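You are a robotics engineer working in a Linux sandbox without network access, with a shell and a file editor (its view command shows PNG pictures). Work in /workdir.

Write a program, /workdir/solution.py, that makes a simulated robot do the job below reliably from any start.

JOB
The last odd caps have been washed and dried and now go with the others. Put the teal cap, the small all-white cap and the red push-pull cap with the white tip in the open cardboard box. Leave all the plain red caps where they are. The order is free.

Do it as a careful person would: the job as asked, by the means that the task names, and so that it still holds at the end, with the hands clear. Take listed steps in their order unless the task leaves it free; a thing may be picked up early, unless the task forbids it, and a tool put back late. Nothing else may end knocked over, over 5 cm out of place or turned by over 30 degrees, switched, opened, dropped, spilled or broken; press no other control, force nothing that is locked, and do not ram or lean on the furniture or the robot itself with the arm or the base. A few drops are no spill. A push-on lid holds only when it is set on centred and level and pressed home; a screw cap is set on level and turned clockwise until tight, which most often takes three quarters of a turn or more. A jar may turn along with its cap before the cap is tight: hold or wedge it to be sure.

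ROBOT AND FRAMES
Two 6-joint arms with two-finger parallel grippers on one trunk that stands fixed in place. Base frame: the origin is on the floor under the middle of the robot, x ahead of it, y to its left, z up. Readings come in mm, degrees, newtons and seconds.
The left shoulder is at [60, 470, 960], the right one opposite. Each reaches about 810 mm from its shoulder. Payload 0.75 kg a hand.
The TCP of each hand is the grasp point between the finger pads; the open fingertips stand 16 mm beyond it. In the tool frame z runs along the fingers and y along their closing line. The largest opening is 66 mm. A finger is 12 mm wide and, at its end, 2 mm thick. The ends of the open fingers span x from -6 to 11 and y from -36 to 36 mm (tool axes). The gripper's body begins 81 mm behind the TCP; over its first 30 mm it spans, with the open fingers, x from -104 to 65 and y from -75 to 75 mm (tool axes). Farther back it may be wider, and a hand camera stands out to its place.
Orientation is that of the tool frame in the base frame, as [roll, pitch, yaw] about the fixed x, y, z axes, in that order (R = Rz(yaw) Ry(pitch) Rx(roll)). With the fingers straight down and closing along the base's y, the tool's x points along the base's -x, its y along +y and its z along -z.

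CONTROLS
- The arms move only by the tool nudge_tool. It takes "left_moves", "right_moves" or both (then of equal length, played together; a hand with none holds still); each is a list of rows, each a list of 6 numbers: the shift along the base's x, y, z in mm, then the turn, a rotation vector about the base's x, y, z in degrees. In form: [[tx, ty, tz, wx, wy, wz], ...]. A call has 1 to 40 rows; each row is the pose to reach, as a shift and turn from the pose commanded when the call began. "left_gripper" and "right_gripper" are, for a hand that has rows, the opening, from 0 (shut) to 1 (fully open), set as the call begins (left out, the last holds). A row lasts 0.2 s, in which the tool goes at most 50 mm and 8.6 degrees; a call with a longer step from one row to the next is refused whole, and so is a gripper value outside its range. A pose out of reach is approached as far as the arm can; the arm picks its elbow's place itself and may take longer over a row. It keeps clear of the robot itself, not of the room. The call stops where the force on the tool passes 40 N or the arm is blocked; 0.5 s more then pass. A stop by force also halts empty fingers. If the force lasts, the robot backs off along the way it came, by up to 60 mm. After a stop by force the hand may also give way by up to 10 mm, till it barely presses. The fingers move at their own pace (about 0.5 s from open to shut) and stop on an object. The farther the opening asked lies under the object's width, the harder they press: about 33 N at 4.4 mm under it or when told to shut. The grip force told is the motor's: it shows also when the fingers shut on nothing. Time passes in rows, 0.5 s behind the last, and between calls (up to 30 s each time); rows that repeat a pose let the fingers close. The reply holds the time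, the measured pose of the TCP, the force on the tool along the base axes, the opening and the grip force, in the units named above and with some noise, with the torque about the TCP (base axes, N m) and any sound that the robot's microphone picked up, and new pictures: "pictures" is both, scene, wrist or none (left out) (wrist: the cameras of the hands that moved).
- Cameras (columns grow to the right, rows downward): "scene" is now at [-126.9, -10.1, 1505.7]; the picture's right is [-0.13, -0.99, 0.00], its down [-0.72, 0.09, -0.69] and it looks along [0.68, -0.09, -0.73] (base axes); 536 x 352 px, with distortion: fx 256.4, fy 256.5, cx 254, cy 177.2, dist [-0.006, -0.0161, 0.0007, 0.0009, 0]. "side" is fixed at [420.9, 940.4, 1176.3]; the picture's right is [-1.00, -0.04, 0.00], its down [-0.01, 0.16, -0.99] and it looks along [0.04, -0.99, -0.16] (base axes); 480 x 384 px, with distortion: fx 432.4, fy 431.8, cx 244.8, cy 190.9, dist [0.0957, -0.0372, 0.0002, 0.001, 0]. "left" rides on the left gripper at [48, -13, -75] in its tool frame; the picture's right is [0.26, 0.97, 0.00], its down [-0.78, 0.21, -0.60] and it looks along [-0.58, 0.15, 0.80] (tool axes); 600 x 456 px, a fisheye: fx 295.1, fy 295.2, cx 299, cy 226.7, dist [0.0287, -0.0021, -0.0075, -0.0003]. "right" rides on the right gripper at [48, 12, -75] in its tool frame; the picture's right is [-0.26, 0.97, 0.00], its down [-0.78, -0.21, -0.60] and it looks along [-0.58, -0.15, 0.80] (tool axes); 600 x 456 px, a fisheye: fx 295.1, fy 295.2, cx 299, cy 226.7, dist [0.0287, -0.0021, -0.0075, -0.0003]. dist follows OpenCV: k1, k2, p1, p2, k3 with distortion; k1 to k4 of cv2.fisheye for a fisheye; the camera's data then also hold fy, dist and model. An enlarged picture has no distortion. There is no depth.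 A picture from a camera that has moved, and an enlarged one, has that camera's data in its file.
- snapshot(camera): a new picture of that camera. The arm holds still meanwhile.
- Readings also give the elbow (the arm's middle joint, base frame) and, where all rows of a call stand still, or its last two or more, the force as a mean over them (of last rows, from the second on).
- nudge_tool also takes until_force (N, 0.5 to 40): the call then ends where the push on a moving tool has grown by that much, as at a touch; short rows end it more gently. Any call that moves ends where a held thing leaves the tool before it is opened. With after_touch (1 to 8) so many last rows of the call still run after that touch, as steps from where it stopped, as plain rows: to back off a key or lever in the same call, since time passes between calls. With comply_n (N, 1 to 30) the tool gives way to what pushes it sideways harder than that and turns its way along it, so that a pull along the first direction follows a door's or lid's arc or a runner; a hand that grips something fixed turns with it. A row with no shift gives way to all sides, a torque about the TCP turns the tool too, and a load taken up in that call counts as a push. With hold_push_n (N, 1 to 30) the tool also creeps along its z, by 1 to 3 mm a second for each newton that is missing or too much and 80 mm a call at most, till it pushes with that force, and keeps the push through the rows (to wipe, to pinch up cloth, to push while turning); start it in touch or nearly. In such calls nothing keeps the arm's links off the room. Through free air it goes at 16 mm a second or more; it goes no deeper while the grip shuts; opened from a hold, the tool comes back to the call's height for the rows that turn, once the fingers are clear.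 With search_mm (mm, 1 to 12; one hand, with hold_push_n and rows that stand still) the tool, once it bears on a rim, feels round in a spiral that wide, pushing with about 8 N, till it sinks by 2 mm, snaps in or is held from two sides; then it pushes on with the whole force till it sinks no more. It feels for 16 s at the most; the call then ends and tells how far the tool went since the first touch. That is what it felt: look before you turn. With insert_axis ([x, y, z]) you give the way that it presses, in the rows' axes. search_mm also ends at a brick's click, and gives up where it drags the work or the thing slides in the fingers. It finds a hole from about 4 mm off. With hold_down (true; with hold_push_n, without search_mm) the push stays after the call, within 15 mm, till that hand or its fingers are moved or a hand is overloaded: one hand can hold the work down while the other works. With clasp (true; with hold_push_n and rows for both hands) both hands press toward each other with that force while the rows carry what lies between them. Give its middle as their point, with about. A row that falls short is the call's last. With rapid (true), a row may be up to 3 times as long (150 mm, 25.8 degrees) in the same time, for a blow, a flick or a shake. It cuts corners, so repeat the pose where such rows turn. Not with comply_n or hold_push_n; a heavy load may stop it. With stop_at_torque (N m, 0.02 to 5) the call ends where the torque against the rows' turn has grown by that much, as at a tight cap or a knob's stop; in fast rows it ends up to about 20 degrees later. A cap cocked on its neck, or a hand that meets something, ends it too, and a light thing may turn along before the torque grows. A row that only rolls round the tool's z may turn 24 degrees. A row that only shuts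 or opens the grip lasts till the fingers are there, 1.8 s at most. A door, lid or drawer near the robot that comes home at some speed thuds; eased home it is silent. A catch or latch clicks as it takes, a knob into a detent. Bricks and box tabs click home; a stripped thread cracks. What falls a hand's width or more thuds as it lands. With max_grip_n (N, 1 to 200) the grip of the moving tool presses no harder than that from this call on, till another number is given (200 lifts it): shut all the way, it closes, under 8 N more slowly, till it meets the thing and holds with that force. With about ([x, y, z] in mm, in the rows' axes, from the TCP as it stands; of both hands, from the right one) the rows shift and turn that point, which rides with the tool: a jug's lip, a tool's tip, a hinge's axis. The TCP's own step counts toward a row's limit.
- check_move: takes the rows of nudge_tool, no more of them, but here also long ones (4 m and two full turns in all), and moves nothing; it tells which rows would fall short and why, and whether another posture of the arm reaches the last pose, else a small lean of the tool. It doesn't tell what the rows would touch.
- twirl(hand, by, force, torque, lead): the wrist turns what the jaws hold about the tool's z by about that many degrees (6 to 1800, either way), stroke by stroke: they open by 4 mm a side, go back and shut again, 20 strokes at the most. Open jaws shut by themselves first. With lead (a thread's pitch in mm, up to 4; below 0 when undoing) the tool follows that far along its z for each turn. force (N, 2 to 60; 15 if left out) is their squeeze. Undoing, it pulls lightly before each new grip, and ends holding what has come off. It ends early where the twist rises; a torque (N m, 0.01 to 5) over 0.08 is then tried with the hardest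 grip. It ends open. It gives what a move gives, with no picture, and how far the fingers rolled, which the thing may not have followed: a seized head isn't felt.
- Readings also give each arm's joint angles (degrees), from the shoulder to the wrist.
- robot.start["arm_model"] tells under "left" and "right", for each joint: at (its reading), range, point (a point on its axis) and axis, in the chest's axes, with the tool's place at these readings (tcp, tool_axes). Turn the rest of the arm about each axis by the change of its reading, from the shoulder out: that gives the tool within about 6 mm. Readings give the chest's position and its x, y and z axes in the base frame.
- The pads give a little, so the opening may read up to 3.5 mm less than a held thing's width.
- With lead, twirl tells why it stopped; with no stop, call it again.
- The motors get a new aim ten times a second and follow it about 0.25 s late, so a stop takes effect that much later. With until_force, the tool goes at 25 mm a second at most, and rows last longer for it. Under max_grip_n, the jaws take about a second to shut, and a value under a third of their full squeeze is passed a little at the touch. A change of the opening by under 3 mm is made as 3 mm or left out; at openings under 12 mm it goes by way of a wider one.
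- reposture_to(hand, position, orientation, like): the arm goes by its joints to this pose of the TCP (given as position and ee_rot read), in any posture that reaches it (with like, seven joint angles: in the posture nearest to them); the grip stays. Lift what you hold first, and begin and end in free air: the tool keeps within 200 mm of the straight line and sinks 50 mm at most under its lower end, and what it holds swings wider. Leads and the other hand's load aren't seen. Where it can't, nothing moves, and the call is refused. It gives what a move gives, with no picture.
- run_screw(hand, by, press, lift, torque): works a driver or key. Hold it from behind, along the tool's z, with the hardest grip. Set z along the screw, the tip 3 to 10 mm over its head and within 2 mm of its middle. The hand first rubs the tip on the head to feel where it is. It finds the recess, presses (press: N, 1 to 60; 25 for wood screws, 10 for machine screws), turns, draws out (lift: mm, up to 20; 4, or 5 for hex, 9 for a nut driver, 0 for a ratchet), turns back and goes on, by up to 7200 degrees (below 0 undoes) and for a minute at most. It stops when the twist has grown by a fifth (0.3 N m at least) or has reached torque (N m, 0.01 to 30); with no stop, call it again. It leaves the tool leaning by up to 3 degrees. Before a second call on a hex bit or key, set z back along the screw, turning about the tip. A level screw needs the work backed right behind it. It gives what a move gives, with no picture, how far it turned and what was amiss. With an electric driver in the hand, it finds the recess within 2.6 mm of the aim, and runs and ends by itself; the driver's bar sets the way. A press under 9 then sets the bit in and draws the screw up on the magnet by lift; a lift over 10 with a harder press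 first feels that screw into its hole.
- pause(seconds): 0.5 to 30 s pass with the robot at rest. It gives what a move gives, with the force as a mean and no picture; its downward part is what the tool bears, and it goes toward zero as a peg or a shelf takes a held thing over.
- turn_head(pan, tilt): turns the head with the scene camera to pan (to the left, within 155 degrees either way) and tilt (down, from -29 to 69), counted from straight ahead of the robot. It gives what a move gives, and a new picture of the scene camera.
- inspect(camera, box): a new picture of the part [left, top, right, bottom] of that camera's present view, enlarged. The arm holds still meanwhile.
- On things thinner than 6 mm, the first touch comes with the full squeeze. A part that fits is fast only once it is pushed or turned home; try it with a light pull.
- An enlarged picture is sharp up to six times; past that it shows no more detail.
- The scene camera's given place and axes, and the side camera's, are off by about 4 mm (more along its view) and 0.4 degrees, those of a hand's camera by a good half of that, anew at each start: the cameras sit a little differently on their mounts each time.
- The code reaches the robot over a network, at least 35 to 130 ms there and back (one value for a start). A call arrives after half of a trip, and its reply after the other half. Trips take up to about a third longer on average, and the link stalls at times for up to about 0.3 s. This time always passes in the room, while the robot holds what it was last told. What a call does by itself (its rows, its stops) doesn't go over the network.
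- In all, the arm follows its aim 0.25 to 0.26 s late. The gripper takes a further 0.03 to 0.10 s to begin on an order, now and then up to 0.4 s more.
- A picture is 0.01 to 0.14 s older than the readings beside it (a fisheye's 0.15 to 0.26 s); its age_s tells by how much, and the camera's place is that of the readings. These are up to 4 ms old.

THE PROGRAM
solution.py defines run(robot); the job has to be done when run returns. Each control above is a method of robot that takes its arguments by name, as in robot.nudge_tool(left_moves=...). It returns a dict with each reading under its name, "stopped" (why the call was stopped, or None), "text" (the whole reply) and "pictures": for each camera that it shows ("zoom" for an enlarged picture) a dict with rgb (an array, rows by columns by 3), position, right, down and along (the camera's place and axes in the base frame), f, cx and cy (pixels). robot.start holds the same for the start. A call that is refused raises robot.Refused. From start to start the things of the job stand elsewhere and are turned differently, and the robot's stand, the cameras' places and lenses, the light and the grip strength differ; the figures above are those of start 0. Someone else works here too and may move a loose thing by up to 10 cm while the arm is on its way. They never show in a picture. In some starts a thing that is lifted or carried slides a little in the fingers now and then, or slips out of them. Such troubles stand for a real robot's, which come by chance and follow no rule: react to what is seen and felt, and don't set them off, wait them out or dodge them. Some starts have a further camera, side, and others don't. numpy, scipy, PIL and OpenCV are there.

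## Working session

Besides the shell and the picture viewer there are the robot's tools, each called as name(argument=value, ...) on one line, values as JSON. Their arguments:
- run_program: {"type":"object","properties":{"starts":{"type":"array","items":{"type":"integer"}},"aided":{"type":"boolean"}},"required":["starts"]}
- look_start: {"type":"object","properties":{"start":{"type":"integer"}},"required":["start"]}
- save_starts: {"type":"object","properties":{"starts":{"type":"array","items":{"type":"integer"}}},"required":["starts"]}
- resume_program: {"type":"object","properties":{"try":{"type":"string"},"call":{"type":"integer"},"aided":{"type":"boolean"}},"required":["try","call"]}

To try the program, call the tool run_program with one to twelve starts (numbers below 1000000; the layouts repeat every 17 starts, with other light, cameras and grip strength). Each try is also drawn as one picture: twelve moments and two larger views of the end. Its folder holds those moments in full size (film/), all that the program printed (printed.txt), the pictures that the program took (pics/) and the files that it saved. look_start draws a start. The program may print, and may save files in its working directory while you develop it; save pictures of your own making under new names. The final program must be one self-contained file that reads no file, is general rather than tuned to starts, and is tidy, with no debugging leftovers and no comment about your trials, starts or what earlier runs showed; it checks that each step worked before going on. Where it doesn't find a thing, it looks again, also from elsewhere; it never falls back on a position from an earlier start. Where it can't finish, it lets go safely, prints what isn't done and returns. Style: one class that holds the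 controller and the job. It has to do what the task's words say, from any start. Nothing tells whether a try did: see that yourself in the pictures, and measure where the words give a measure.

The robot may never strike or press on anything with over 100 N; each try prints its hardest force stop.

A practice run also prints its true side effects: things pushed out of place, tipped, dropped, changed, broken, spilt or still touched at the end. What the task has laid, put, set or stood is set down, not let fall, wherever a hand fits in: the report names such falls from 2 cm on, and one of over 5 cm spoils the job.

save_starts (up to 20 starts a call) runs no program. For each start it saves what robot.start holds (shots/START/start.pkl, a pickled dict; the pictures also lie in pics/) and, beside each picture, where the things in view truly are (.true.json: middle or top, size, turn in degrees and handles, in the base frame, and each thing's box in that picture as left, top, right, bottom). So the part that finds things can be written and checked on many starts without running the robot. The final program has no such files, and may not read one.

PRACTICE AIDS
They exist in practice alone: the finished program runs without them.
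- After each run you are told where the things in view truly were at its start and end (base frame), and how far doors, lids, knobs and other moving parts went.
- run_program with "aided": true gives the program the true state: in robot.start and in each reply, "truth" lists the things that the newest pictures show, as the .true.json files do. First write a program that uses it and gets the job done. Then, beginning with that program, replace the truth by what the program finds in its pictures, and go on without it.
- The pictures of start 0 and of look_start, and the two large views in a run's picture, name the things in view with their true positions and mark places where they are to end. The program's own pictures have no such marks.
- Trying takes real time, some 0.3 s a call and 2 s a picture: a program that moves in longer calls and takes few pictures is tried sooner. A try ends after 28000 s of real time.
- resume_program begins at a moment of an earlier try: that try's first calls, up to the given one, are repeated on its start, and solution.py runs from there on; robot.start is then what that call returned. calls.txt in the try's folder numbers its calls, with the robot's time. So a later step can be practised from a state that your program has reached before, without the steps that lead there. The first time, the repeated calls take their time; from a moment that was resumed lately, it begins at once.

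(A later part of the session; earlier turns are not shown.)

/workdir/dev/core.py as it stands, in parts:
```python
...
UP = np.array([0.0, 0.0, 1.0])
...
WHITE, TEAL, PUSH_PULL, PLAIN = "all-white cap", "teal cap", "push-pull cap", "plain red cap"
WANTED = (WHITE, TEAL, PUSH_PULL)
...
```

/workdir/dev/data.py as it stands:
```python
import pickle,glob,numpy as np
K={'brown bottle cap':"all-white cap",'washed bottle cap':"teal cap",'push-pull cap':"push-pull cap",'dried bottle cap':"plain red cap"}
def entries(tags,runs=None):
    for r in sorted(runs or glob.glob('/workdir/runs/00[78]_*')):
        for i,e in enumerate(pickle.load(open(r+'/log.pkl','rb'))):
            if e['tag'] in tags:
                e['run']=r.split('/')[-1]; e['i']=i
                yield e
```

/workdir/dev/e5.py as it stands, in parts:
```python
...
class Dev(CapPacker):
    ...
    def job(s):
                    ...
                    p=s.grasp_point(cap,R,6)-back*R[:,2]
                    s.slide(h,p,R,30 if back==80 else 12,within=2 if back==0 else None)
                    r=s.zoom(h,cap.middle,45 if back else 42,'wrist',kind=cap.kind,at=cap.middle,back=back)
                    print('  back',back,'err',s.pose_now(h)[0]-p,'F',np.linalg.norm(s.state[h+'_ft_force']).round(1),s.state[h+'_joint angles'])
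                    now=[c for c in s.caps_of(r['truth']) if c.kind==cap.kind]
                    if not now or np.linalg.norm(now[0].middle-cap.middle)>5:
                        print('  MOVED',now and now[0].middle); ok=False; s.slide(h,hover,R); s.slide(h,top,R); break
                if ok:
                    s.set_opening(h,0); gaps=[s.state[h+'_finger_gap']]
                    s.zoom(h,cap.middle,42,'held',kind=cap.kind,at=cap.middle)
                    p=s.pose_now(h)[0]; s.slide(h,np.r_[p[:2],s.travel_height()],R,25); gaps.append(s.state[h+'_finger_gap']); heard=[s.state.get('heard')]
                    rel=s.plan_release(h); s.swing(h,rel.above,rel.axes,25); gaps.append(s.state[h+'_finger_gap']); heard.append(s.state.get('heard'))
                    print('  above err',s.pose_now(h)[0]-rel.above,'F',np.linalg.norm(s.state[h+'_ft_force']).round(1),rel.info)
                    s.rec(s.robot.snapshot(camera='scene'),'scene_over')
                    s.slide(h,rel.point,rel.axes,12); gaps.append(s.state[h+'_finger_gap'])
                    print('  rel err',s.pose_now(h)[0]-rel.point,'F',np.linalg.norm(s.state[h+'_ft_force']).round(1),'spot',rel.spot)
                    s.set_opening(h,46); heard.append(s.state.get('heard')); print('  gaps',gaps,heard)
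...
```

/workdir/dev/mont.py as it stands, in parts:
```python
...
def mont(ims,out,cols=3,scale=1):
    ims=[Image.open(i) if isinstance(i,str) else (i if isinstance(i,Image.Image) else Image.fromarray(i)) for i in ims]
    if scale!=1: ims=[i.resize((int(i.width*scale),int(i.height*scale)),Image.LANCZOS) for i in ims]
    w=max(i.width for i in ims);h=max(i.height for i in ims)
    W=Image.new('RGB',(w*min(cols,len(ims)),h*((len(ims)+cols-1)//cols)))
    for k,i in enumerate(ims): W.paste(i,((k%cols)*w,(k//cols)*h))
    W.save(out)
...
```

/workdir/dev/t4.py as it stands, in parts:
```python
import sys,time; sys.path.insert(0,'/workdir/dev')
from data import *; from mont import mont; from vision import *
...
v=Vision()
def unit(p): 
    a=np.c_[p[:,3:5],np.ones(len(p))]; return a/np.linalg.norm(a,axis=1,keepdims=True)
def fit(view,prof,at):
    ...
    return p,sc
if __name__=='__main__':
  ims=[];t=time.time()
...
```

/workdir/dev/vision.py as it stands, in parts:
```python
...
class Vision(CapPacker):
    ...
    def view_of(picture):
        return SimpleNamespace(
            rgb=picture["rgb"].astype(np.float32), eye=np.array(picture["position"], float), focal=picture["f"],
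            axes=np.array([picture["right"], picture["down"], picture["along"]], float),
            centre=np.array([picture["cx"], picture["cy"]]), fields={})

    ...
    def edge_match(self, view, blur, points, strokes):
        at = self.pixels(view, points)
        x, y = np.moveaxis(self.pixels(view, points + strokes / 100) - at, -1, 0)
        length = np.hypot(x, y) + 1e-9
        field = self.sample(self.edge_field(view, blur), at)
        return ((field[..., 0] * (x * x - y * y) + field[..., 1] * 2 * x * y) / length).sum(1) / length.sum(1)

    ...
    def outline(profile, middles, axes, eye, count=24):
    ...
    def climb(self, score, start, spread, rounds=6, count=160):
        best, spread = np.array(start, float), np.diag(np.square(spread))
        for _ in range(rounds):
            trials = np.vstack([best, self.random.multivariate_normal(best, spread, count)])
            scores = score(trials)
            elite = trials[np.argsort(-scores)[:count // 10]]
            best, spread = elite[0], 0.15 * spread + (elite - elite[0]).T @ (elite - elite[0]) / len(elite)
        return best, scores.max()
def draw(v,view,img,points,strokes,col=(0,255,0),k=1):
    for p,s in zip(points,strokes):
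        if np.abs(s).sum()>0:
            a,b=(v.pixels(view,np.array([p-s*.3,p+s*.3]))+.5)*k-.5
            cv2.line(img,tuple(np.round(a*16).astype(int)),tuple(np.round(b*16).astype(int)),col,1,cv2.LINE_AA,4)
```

View /workdir/pics/a.png

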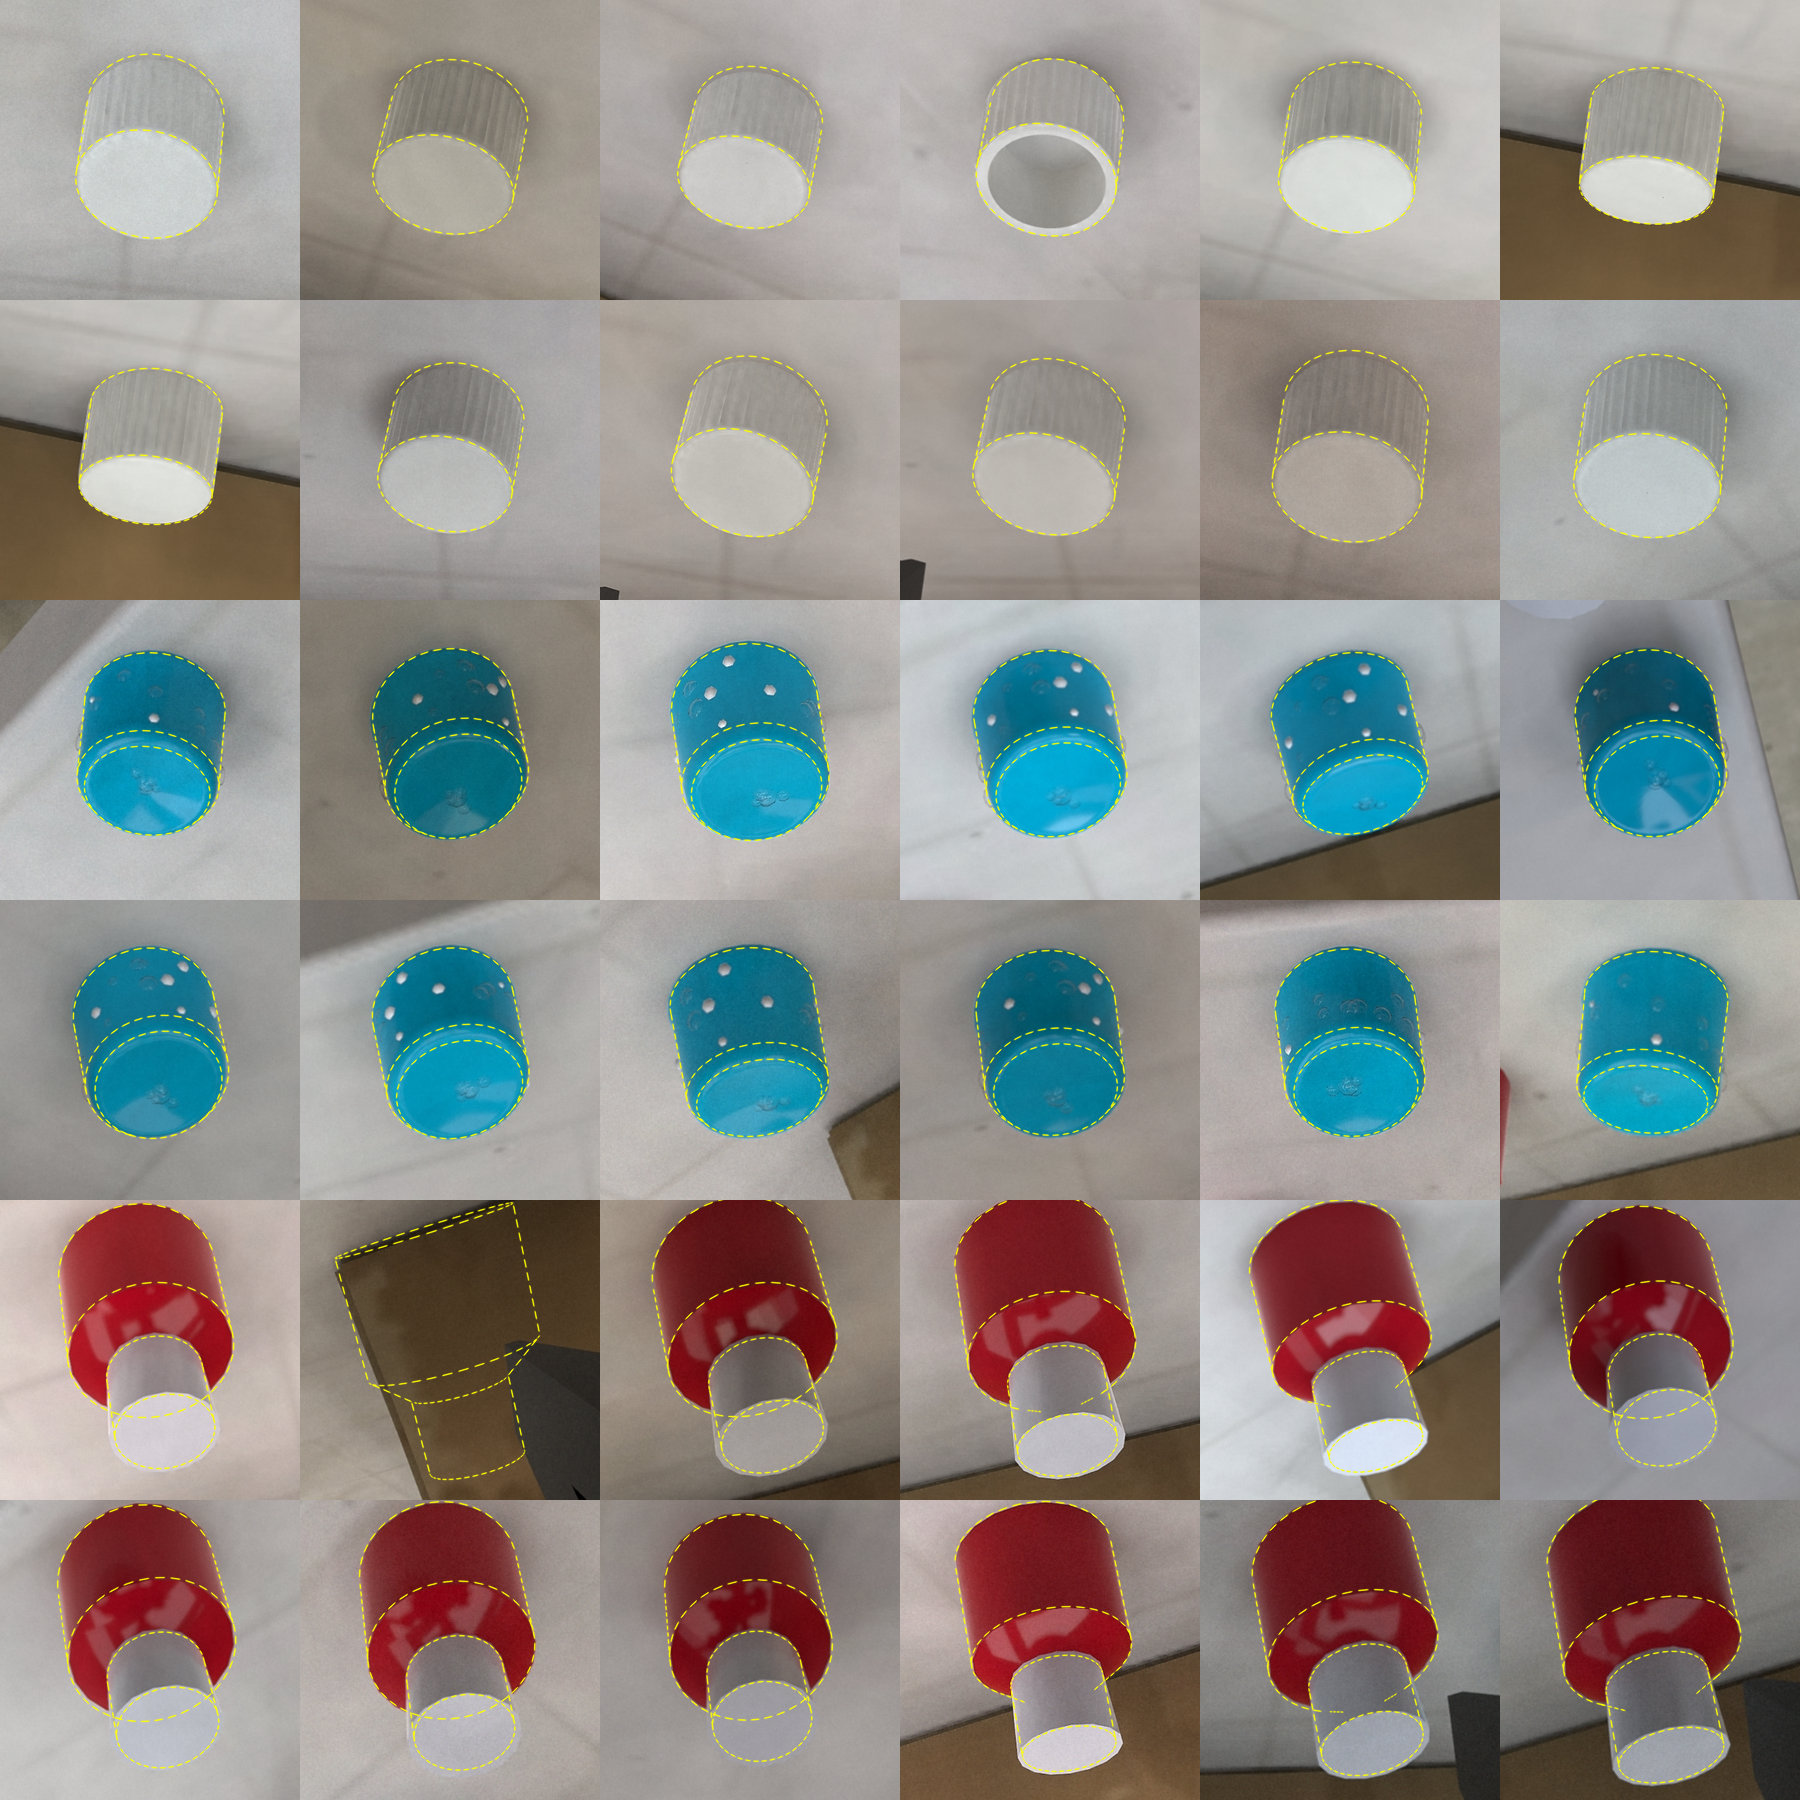

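```bash
cd /workdir && cat > dev/t5.py <<'EOF'
import sys,time; sys.path.insert(0,'/workdir/dev')
from t4 import *
def mk(kind,x):
    if kind==WHITE: return np.array([[0,x[0]],[16,x[1]]])
    if kind==TEAL: return np.array([[0,x[0]],[x[1],x[2]],[20,x[3]]])
    return np.array([[0,x[0]],[x[1],x[2]],[x[3],x[4]],[38,x[5]]])
X0={WHITE:[12,12],TEAL:[13,18,12.5,11],PUSH_PULL:[14,20,14,25,8,8.8]}
for kind in WANTED:
    out=[]
    for e in [e for e in entries(['wrist']) if e['kind']==kind and e['back']==80]:
        view=v.view_of(e['pic']); x=np.array(X0[kind],float); p,sc=fit(view,mk(kind,x),e['at'])
        if sc<.55: continue
        k=view.focal/np.linalg.norm(p[:3]-view.eye); z=np.r_[p,x]
        for blur in(.45,.25):
            def res(z):
                return -v.edge_match(view,blur*k,*v.outline(mk(kind,z[5:]),z[None,:3],unit(z[None]),view.eye,72))[0]
            ray=(z[:3]-view.eye)/np.linalg.norm(z[:3]-view.eye)
            B=np.diag(np.r_[.3,.3,.3,.01,.01,np.full(len(x),.2)]); B=np.vstack([B,np.r_[ray*2,np.zeros(len(z)-3)],np.r_[ray*2,0,0,np.where(x<15,x/75,0)]])
            q,sc=v.climb(lambda Q:np.array([-res(z+q@B) for q in Q]),np.zeros(len(B)),np.ones(len(B)),12,120); z=z+q@B
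        out.append(np.r_[z[5:],sc,z[2]-e['at'][2]])
    out=np.array(out); print(kind,np.median(out,0),out.std(0),len(out))
EOF
python3 dev/t5.py
```

```text
all-white cap [12.14 11.73  0.65 -0.48] [0.38 0.38 0.06 5.94] 17
teal cap [12.95 18.91 11.95 10.93  0.86 -4.25] [0.28 0.57 0.3  0.39 0.02 3.42] 16
push-pull cap [13.41 20.01 13.55 24.63  8.15  8.76  0.82  2.48] [0.15 0.19 0.23 0.33 0.28 0.22 0.06 4.42] 18
```

```bash
cd /workdir && cat > dev/t6.py <<'EOF'
import sys,time; sys.path.insert(0,'/workdir/dev')
from t4 import *
PROFILES[WHITE]=np.array([[0,12.1],[16,11.7]]); PROFILES[TEAL]=np.array([[0,13],[18.9,12],[20,11.]]); PROFILES[PUSH_PULL]=np.array([[0,13.5],[20,13.5],[24.6,8.1],[38,8.8]])
from scipy.spatial.transform import Rotation
for kind in WANTED:
    S=[]; last={}
    for e in [e for e in entries(['wrist','held']) if e['kind']==kind]:
        view=v.view_of(e['pic']); p,sc=fit(view,PROFILES[kind],e['at']); b=e.get('back','held'); h=e['cam']
        R=Rotation.from_euler('xyz',e['state'][h+'_ee_rot'],degrees=True).as_matrix(); t=e['state'][h+'_position']
        if b==80: last={}
        last[b]=(p,view.eye,sc,(p[:3]-t)@R)
        if b=='held' and 0 in last:
            base=last[0][1]-last[80][1]; s=1-(last[0][0]-last[80][0])[:3]@base/(base@base); S.append(s)
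            print(e['run'],h,kind,round(s,3),'35-80',(last[35][0]-last[80][0])[:3]@R,'0-35',(last[0][0]-last[35][0])[:3]@R,[round(l[2],2) for l in last.values()],'held',last['held'][3])
    print(kind,np.median(S))
EOF
python3 dev/t6.py | sed 's/np.float64//g'
```

```text
007_start3 left all-white cap 0.98 35-80 [-0.64  2.01 -0.76] 0-35 [-2.3   1.6   2.39] [(0.67), (0.58), (0.67), (0.45)] held [-4.34 -1.49 -0.32]
007_start9 left all-white cap 1.005 35-80 [ 1.43 -1.49 -0.25] 0-35 [ 0.04 -0.88 -0.1 ] [(0.63), (0.64), (0.6), (0.69)] held [-0.3   2.2  11.32]
008_start1 left all-white cap 0.945 35-80 [ 1.35 -2.41  0.8 ] 0-35 [-1.16 -1.19  3.64] [(0.66), (0.63), (0.64), (0.55)] held [-16.88  -4.39  18.09]
008_start1 left all-white cap 0.973 35-80 [-2.95  3.46  6.77] 0-35 [-0.18  1.77 -4.72] [(0.73), (0.67), (0.71), (0.72)] held [-1.82  1.67 20.83]
008_start10 left all-white cap 1.015 35-80 [-3.92 -0.54  0.61] 0-35 [-3.07 -3.42 -1.77] [(0.69), (0.67), (0.67), (0.42)] held [  1.1  -14.62   4.4 ]
008_start11 left all-white cap 1.022 35-80 [-2.53 -0.29  2.43] 0-35 [ 0.58 -1.4  -4.16] [(0.69), (0.68), (0.67), (0.57)] held [-5.56 -1.39  0.62]
008_start12 left all-white cap 0.964 35-80 [1.83 0.25 0.06] 0-35 [-1.35  2.51  2.94] [(0.7), (0.63), (0.62), (0.65)] held [-2.93  0.97  5.46]
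008_start14 left all-white cap 0.956 35-80 [ 2.04 -0.14 -1.59] 0-35 [-1.74  1.65  5.08] [(0.67), (0.65), (0.66), (0.55)] held [-5.42 -0.86 -6.88]
008_start15 left all-white cap 0.973 35-80 [-2.53  0.72 -0.01] 0-35 [-2.31  1.48  2.  ] [(0.64), (0.57), (0.64), (0.44)] held [-4.08  0.99 19.85]
008_start16 left all-white cap 0.997 35-80 [-0.24  0.39 -1.84] 0-35 [-1.56  0.99  2.02] [(0.63), (0.57), (0.6), (0.5)] held [-0.52 -2.36 -1.96]
008_start2 left all-white cap 0.958 35-80 [-1.97  0.8   0.14] 0-35 [-2.95  0.32  3.22] [(0.63), (0.6), (0.58), (0.48)] held [-3.21 -0.73 -0.21]
008_start5 left all-white cap 1.086 35-80 [ 0.95 -1.11  1.4 ] 0-35 [ 5.9  -1.36 -8.28] [(0.69), (0.64), (0.54), (0.53)] held [-1.12 -4.93 -6.59]
008_start6 left all-white cap 0.98 35-80 [-1.65  1.8   0.02] 0-35 [-1.27  0.1   1.64] [(0.61), (0.57), (0.6), (0.52)] held [-7.16 -2.71  6.92]
008_start7 left all-white cap 0.989 35-80 [-0.17  1.17 -1.51] 0-35 [-1.46  1.48  2.39] [(0.64), (0.64), (0.67), (0.45)] held [-0.6  -0.35 -2.96]
008_start8 left all-white cap 0.958 35-80 [ 0.56 -1.08 -0.71] 0-35 [-1.57  0.41  4.02] [(0.7), (0.65), (0.64), (0.48)] held [-2.36 -0.01 -3.11]
all-white cap 0.9799392544339675
007_start3 left teal cap 1.019 35-80 [ 0.98  1.23 -0.33] 0-35 [ 1.41  0.16 -1.13] [(0.87), (0.85), (0.83), (0.79)] held [-6.87  1.36 11.87]
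007_start9 right teal cap 1.009 35-80 [-1.05  0.45 -0.57] 0-35 [ 0.34  0.72 -0.2 ] [(0.89), (0.85), (0.78), (0.73)] held [-2.06 -0.6  16.19]
008_start1 right teal cap 1.036 35-80 [-0.66  0.18 -1.1 ] 0-35 [ 0.22 -0.04 -1.91] [(0.9), (0.85), (0.81), (0.78)] held [ 4.77 -2.65 11.64]
008_start10 right teal cap 1.044 35-80 [ 0.39  0.46 -1.51] 0-35 [ 0.71  0.06 -2.08] [(0.9), (0.85), (0.84), (0.8)] held [ 0.35  0.55 16.94]
008_start11 right teal cap 1.024 35-80 [ 0.46 -0.28 -1.18] 0-35 [-0.01  0.   -0.78] [(0.9), (0.89), (0.85), (0.81)] held [ 1.83 -0.78 16.99]
008_start12 right teal cap 1.041 35-80 [ 2.34  0.32 -2.36] 0-35 [ 1.17 -0.11 -0.98] [(0.89), (0.87), (0.81), (0.77)] held [ 3.32 -1.02 15.59]
008_start14 right teal cap 1.043 35-80 [-1.34  0.57 -1.2 ] 0-35 [-0.31  0.53 -2.24] [(0.86), (0.83), (0.82), (0.63)] held [-15.1   -4.7    2.78]
008_start15 right teal cap 1.013 35-80 [-1.1   1.32 -0.23] 0-35 [-0.96  0.72 -0.85] [(0.87), (0.85), (0.82), (0.78)] held [-0.78 -0.23 19.53]
008_start16 right teal cap 1.011 35-80 [-2.28  0.89 -1.55] 0-35 [-1.83  0.16  0.67] [(0.9), (0.87), (0.83), (0.78)] held [ 1.83 -0.92 18.25]
008_start2 left teal cap 1.052 35-80 [-1.39  0.54 -2.67] 0-35 [-0.26  0.22 -1.54] [(0.87), (0.82), (0.82), (0.79)] held [ 3.45  0.45 14.02]
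008_start5 right teal cap 1.026 35-80 [-0.21  0.6   0.47] 0-35 [ 2.18  0.93 -2.61] [(0.85), (0.79), (0.82), (0.78)] held [-5.86 -0.75 15.11]
008_start6 right teal cap 1.033 35-80 [ 1.85  0.57 -2.18] 0-35 [ 0.87  0.68 -0.37] [(0.88), (0.87), (0.81), (0.76)] held [-4.46 -0.96 20.91]
008_start7 right teal cap 1.036 35-80 [-0.11  0.55 -1.66] 0-35 [-0.24  0.72 -1.32] [(0.89), (0.87), (0.81), (0.76)] held [-1.23 -0.7  19.99]
008_start8 right teal cap 1.048 35-80 [-1.56 -0.21 -2.71] 0-35 [-0.91 -0.94 -1.33] [(0.87), (0.82), (0.8), (0.8)] held [ 2.87 -1.13 11.59]
teal cap 1.0344343410568908
007_start3 right push-pull cap 0.968 35-80 [-2.41  0.38  2.8 ] 0-35 [-1.13  0.14 -0.19] [(0.75), (0.76), (0.8), (0.78)] held [ 0.24 -0.9   4.62]
007_start9 right push-pull cap 0.988 35-80 [-0.44  0.41  0.08] 0-35 [ 0.8  -0.94  0.88] [(0.84), (0.84), (0.83), (0.78)] held [1.24 0.28 0.93]
008_start1 right push-pull cap 0.984 35-80 [-0.41  0.35  1.15] 0-35 [-0.23  0.04  0.17] [(0.86), (0.87), (0.84), (0.77)] held [ 2.09 -1.35  1.38]
008_start10 right push-pull cap 0.979 35-80 [0.99 0.38 1.04] 0-35 [ 0.31 -0.07  0.61] [(0.86), (0.84), (0.85), (0.77)] held [-4.61  1.21  7.09]
008_start11 right push-pull cap 0.976 35-80 [-0.89 -0.84  2.51] 0-35 [-0.52  0.5  -0.39] [(0.73), (0.74), (0.79), (0.73)] held [ 0.74 -0.95  6.05]
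008_start12 right push-pull cap 0.962 35-80 [ 0.91 -0.33  2.67] 0-35 [ 1.39 -0.14  0.47] [(0.69), (0.74), (0.76), (0.78)] held [ 2.28 -0.6   3.57]
008_start14 right push-pull cap 0.99 35-80 [-2.14  1.03  0.55] 0-35 [-0.38  0.17  0.38] [(0.74), (0.73), (0.77), (0.71)] held [1.31 1.22 2.52]
008_start15 right push-pull cap 0.969 35-80 [-0.57  0.48  1.67] 0-35 [0.04 1.05 0.81] [(0.72), (0.78), (0.77), (0.73)] held [-3.68  0.93  6.13]
008_start16 right push-pull cap 0.966 35-80 [-1.43  1.56  1.86] 0-35 [-0.96  1.17  0.96] [(0.88), (0.88), (0.87), (0.82)] held [-4.73  0.2  12.81]
008_start5 right push-pull cap 0.953 35-80 [-1.96  1.35  2.38] 0-35 [-1.7   0.55  1.64] [(0.76), (0.76), (0.75), (0.71)] held [-0.39 -0.73  4.77]
008_start6 left push-pull cap 0.965 35-80 [-2.21 -1.8   0.76] 0-35 [-2.24 -3.01  2.01] [(0.87), (0.87), (0.85), (0.83)] held [-6.6  -2.25 17.74]
008_start7 right push-pull cap 0.978 35-80 [-0.98  0.71  0.58] 0-35 [-0.81  0.25  1.24] [(0.74), (0.73), (0.8), (0.76)] held [ 0.39 -0.89  7.72]
008_start8 right push-pull cap 0.995 35-80 [-1.95  0.44  0.78] 0-35 [-0.82  0.66 -0.5 ] [(0.88), (0.87), (0.81), (0.79)] held [ 1.39 -0.89  5.19]
push-pull cap 0.9757885235249203
```

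```bash
cd /workdir && nproc && cat > dev/t7.py <<'EOF'
import sys,time,os; os.environ['OMP_NUM_THREADS']='1'; sys.path.insert(0,'/workdir/dev')
from t4 import *
import vision
from multiprocessing import Pool
cv2.setNumThreads(1)
ES=[e for e in entries(['wrist']) if e['kind']==WHITE]
def fit2(view,prof,at,blurs,rounds,count,prior):
    d=np.linalg.norm(at-view.eye); k=view.focal/d
    ray=(at-view.eye)/d; e1=np.cross(ray,UP); e1/=np.linalg.norm(e1); e2=np.cross(ray,e1)
    g=np.mgrid[-25:26:2,-25:26:2,-1:2].reshape(3,-1).T
    mid=view.eye+(at+g[:,:1]*e1+g[:,1:2]*e2-view.eye)*(1+.08*g[:,2:])
    s=v.edge_match(view,1.2*k,*v.outline(prof,mid,np.tile(UP,(len(mid),1)),view.eye))
    p=np.r_[mid[s.argmax()],0,0]; B=np.eye(5); B[:3,:3]=[e1,e2,(p[:3]-view.eye)/np.linalg.norm(p[:3]-view.eye)]
    for blur in blurs:
        f=lambda q:v.edge_match(view,blur*k,*v.outline(prof,(p+q@B)[:,:3],unit(p+q@B),view.eye,count))-prior*((p+q@B)[:,3:]**2).sum(1)
        q,sc=v.climb(f,np.zeros(5),np.array([1,1,8,.08,.08])*blur,rounds); p=p+q@B
    return p,sc
def test(a):
    eps,blurs,rounds,count,prior,prof=a; vision.FAINT_EDGE=eps; D=[]; last={}; S=[];Z=[]
    for e in ES:
        view=v.view_of(e['pic']); p,sc=fit2(view,np.array(prof),e['at'],blurs,rounds,count,prior); b=e['back']
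        ray=p[:3]-view.eye; ray/=np.linalg.norm(ray); S.append(sc)
        if b==80: last={}
        last[b]=p[:3]
        if b==0: D.append([(last[35]-last[80])@ray,(last[0]-last[35])@ray]); Z.append(last[35][2]-e['at'][2])
    D=np.array(D); return a,D.mean(0),D.std(0),np.abs(D).max(0),np.min(S).round(2),np.mean(Z).round(1)
P=[[0,12.],[16,11.7]]
A=[(eps,bl,10,48,pr,P) for eps in(.006,.012,.03) for bl in((.8,.35),(.8,.4,.2),(.8,.5)) for pr in(0,3)]
with Pool(8) as pool:
    for r in pool.imap(test,A): print(*r)
EOF
python3 dev/t7.py
```

```text
2
(0.006, (0.8, 0.35), 10, 48, 0, [[0, 12.0], [16, 11.7]]) [ 1.49 -1.1 ] [2.38 6.42] [ 7.63 21.81] 0.5 -0.5
(0.006, (0.8, 0.35), 10, 48, 3, [[0, 12.0], [16, 11.7]]) [ 1.03 -0.43] [1.42 5.9 ] [ 3.58 19.01] 0.3 -0.3
(0.006, (0.8, 0.4, 0.2), 10, 48, 0, [[0, 12.0], [16, 11.7]]) [ 1.01 -0.3 ] [1.95 5.3 ] [ 6.31 16.37] 0.24 -0.6
(0.006, (0.8, 0.4, 0.2), 10, 48, 3, [[0, 12.0], [16, 11.7]]) [ 1.38 -1.06] [2.14 5.01] [ 5.01 16.27] 0.22 -1.0
(0.006, (0.8, 0.5), 10, 48, 0, [[0, 12.0], [16, 11.7]]) [ 1.15 -0.23] [2.26 7.19] [ 6.01 22.8 ] 0.55 -0.2
(0.006, (0.8, 0.5), 10, 48, 3, [[0, 12.0], [16, 11.7]]) [ 0.85 -0.06] [1.43 6.66] [ 3.96 20.41] 0.36 0.0
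(0.012, (0.8, 0.35), 10, 48, 0, [[0, 12.0], [16, 11.7]]) [ 1.52 -0.96] [2.4  6.51] [ 7.69 22.07] 0.41 -0.7
(0.012, (0.8, 0.35), 10, 48, 3, [[0, 12.0], [16, 11.7]]) [0.71 0.57] [1.6  3.51] [3.13 8.94] 0.36 -0.6
(0.012, (0.8, 0.4, 0.2), 10, 48, 0, [[0, 12.0], [16, 11.7]]) [ 0.86 -0.83] [1.64 5.26] [ 3.29 17.03] 0.47 -0.9
(0.012, (0.8, 0.4, 0.2), 10, 48, 3, [[0, 12.0], [16, 11.7]]) [ 1.17 -1.11] [2.08 5.8 ] [ 7.   19.86] 0.3 -1.0
(0.012, (0.8, 0.5), 10, 48, 0, [[0, 12.0], [16, 11.7]]) [1.27 0.06] [2.19 6.57] [ 5.78 21.96] 0.47 -0.2
(0.012, (0.8, 0.5), 10, 48, 3, [[0, 12.0], [16, 11.7]]) [ 0.85 -0.15] [1.75 6.51] [ 4.61 22.77] 0.4 -0.5
(0.03, (0.8, 0.35), 10, 48, 0, [[0, 12.0], [16, 11.7]]) [-0.07  1.41] [2.24 4.31] [7.37 9.83] 0.37 0.4
(0.03, (0.8, 0.35), 10, 48, 3, [[0, 12.0], [16, 11.7]]) [0.15 0.46] [2.42 7.7 ] [ 7.19 21.58] 0.29 0.2
(0.03, (0.8, 0.4, 0.2), 10, 48, 0, [[0, 12.0], [16, 11.7]]) [-0.07 -0.47] [2.86 5.74] [ 8.38 17.11] 0.33 0.0
(0.03, (0.8, 0.4, 0.2), 10, 48, 3, [[0, 12.0], [16, 11.7]]) [ 0.4  -0.21] [3.06 7.16] [ 8.52 18.96] 0.24 -0.2
(0.03, (0.8, 0.5), 10, 48, 0, [[0, 12.0], [16, 11.7]]) [-0.19  0.22] [3.49 6.53] [ 8.47 19.51] 0.42 0.5
(0.03, (0.8, 0.5), 10, 48, 3, [[0, 12.0], [16, 11.7]]) [0.48 1.82] [2.6  5.19] [ 6.53 13.81] 0.31 0.2
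```

```bash
cd /workdir && cat > dev/t8.py <<'EOF'
import sys,time,os; sys.path.insert(0,'/workdir/dev')
from t4 import *
from scipy.spatial.transform import Rotation
def toolview(e):
    view=v.view_of(e['pic']); h=e['cam']
    R=Rotation.from_euler('xyz',e['state'][h+'_ee_rot'],degrees=True).as_matrix(); t=np.array(e['state'][h+'_position'])
    view.eye=(view.eye-t)@R; view.axes=view.axes@R; view.gap=e['state'][h+'_finger_gap']; return view
def model(x,gap):
    line=np.array([[x[0],x[1],-4],[x[2],x[3],16],[x[2],0,16],[x[4],0,16],[x[5],0,-4]])+[0,gap/2,0]
    P=[];S=[]
    for side in(1,-1):
        L=line*[1,side,1]
        for a,b,n in zip(L,L[1:],(10,2,8,10)):
            P.append(a+(b-a)*((np.arange(n)+.5)/n)[:,None]); S.append(np.tile((b-a)/n,(n,1)))
    return np.vstack(P),np.vstack(S)
X=np.array([12,7,8,2,-2,-6.])
if __name__=='__main__':
  es=[e for e in entries(['wrist']) if e['back']==0]
  views=[toolview(e) for e in es]; sh=np.zeros((len(es),3))
  for it in range(4):
    for i,w in enumerate(views):
        P,S=model(X,w.gap)
        for blur in (5,2) if it==0 else (2,):
            sh[i],sc=v.climb(lambda q:v.edge_match(w,blur,P+q[:,None],S[None]),sh[i],np.ones(3)*blur*.4)
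    if it<3:
        sh-=sh.mean(0)*[1,1,0]
        def f(Q):
            out=0
            for w,s in zip(views[::2],sh[::2]):
                M=[model(q,w.gap) for q in Q]; out=out+v.edge_match(w,4-it,np.array([m[0] for m in M])+s,np.array([m[1] for m in M]))
            return out/len(views[::2])
        X,sc=v.climb(f,X,np.ones(6)*.8,6,60); print(X,sc,sh.mean(0))
  ims=[]
  for e,w,s in zip(es,views,sh):
    print(e['run'],e['cam'],w.eye,s,w.gap)
    img=e['pic']['rgb'].copy(); P,S=model(X,w.gap); draw(v,w,img,P+s,S,(255,255,0)); ims.append(img)
  print(sh.mean(0),sh.std(0))
  mont(ims[:12],'/workdir/pics/a.png',4,.75)
EOF
python3 dev/t8.py
```

```text
[12.28  9.17  7.87  1.42 -1.53 -4.83] 0.9221224473257 [-0.    0.   -0.16]
[12.13  9.74  7.92  1.42 -1.79 -4.43] 0.9206583149199353 [-0.   -0.   -0.31]
[11.99 10.19  7.91  1.26 -2.   -4.47] 0.8866210339017329 [-0.    0.   -0.11]
007_start3 right [ 47.98  12.2  -75.1 ] [ 1.94 -0.68 -2.55] 49.9
007_start3 left [ 47.83 -12.   -74.49] [-2.74  1.1   2.65] 46.0
007_start3 left [ 48.04 -12.37 -74.72] [-2.16  0.75  1.89] 47.5
007_start9 right [ 47.58  13.07 -74.91] [-1.61  0.02 -1.25] 47.9
007_start9 left [ 47.63 -13.25 -74.22] [ 1.39  1.12 -3.18] 46.1
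007_start9 right [ 47.8   13.12 -75.08] [-1.61  0.09 -0.66] 49.7
008_start1 left [ 48.61 -12.02 -74.56] [ 0.6   0.97 -1.64] 45.9
008_start1 left [ 48.31 -13.1  -74.68] [-0.09 -0.04 -1.46] 45.9
008_start1 right [ 47.29  11.68 -75.22] [ 1.59 -1.92 -3.33] 47.9
008_start1 right [ 47.42  12.05 -74.58] [ 1.59 -1.56 -2.55] 50.0
008_start10 left [ 47.91 -12.99 -74.45] [-0.8  -3.59  1.22] 46.1
008_start10 right [ 47.66  13.63 -74.86] [0.62 1.41 0.71] 50.9
008_start10 right [ 47.33  13.36 -75.02] [0.25 1.21 0.49] 47.7
008_start10 left [ 47.97 -13.04 -74.54] [-0.72 -3.43  0.99] 45.7
008_start11 right [ 47.05  13.2  -74.93] [-2.19 -0.37  3.2 ] 48.1
008_start11 right [ 48.48  12.74 -75.49] [-0.61 -0.85  2.66] 49.6
008_start11 left [ 47.27 -12.83 -74.42] [-0.85 -0.67  4.04] 46.0
008_start12 right [ 48.    11.81 -75.42] [-0.73 -0.13  0.05] 49.9
008_start12 left [ 47.82 -11.87 -74.51] [-1.28  1.09  2.59] 46.0
008_start12 right [ 48.01  12.11 -75.35] [-0.93  0.19  0.67] 48.1
008_start14 right [ 48.11  12.57 -75.18] [ 2.79  1.49 -3.25] 50.1
008_start14 left [ 47.54 -12.75 -74.34] [-1.34  0.43  2.1 ] 45.9
008_start14 right [ 48.17  12.67 -75.33] [ 2.83  1.78 -3.27] 48.0
008_start15 left [ 47.71 -11.73 -74.65] [-0.87  0.73  2.2 ] 46.0
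008_start15 right [ 47.16  12.34 -74.88] [ 0.67  0.79 -0.12] 50.0
008_start15 right [ 47.51  12.14 -74.95] [ 0.96  0.66 -0.17] 47.6
008_start16 right [ 46.97  13.08 -74.76] [1.2  0.02 1.52] 48.0
008_start16 left [ 47.67 -13.27 -74.47] [ 1.86 -0.18 -3.97] 45.9
008_start16 right [ 47.57  13.31 -74.62] [1.72 0.23 1.73] 49.6
008_start2 left [ 48.4  -11.78 -75.03] [ 0.47  0.55 -0.03] 45.8
008_start2 right [ 47.65  12.01 -75.26] [ 2.58 -1.78 -1.88] 50.0
008_start2 left [ 48.18 -12.2  -75.22] [ 0.21  0.01 -0.35] 47.6
008_start2 right [ 47.26  11.9  -75.06] [ 2.18 -1.81 -1.31] 50.0
008_start2 right [ 47.36  12.37 -74.97] [ 2.28 -1.53 -1.86] 49.7
008_start2 right [ 47.59  11.58 -74.94] [ 2.45 -2.24 -1.51] 50.0
008_start5 left [ 47.93 -13.37 -74.43] [ 0.7  -3.64 -2.03] 46.0
008_start5 right [ 46.76  12.81 -74.74] [-4.38 -0.58 -0.97] 49.9
008_start5 right [ 47.15  13.32 -74.57] [-3.9   0.06 -1.46] 47.6
008_start6 right [ 46.74  12.91 -74.5 ] [-4.16 -0.18  5.73] 48.1
008_start6 left [ 48.57 -13.23 -74.81] [-0.13 -2.46  0.23] 46.0
008_start6 left [ 48.4  -12.87 -75.11] [-0.65 -2.33  1.35] 49.9
008_start6 left [ 48.66 -12.76 -75.2 ] [-0.21 -1.96  0.6 ] 49.9
008_start7 right [ 47.08  12.16 -74.56] [ 0.12 -0.83  0.97] 50.0
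008_start7 left [ 48.52 -12.59 -75.17] [1.32 1.76 0.22] 46.1
008_start7 right [ 46.94  12.32 -74.59] [ 0.07 -0.44  0.82] 47.9
008_start8 right [ 47.05  12.43 -74.88] [-0.64 -0.28 -1.37] 48.0
008_start8 left [ 48.3  -12.38 -74.76] [ 4.05  0.39 -4.47] 45.9
008_start8 right [ 47.11  12.29 -74.63] [-0.49 -0.46 -1.41] 49.9
[ 0.07 -0.36 -0.15] [1.83 1.37 2.16]
```

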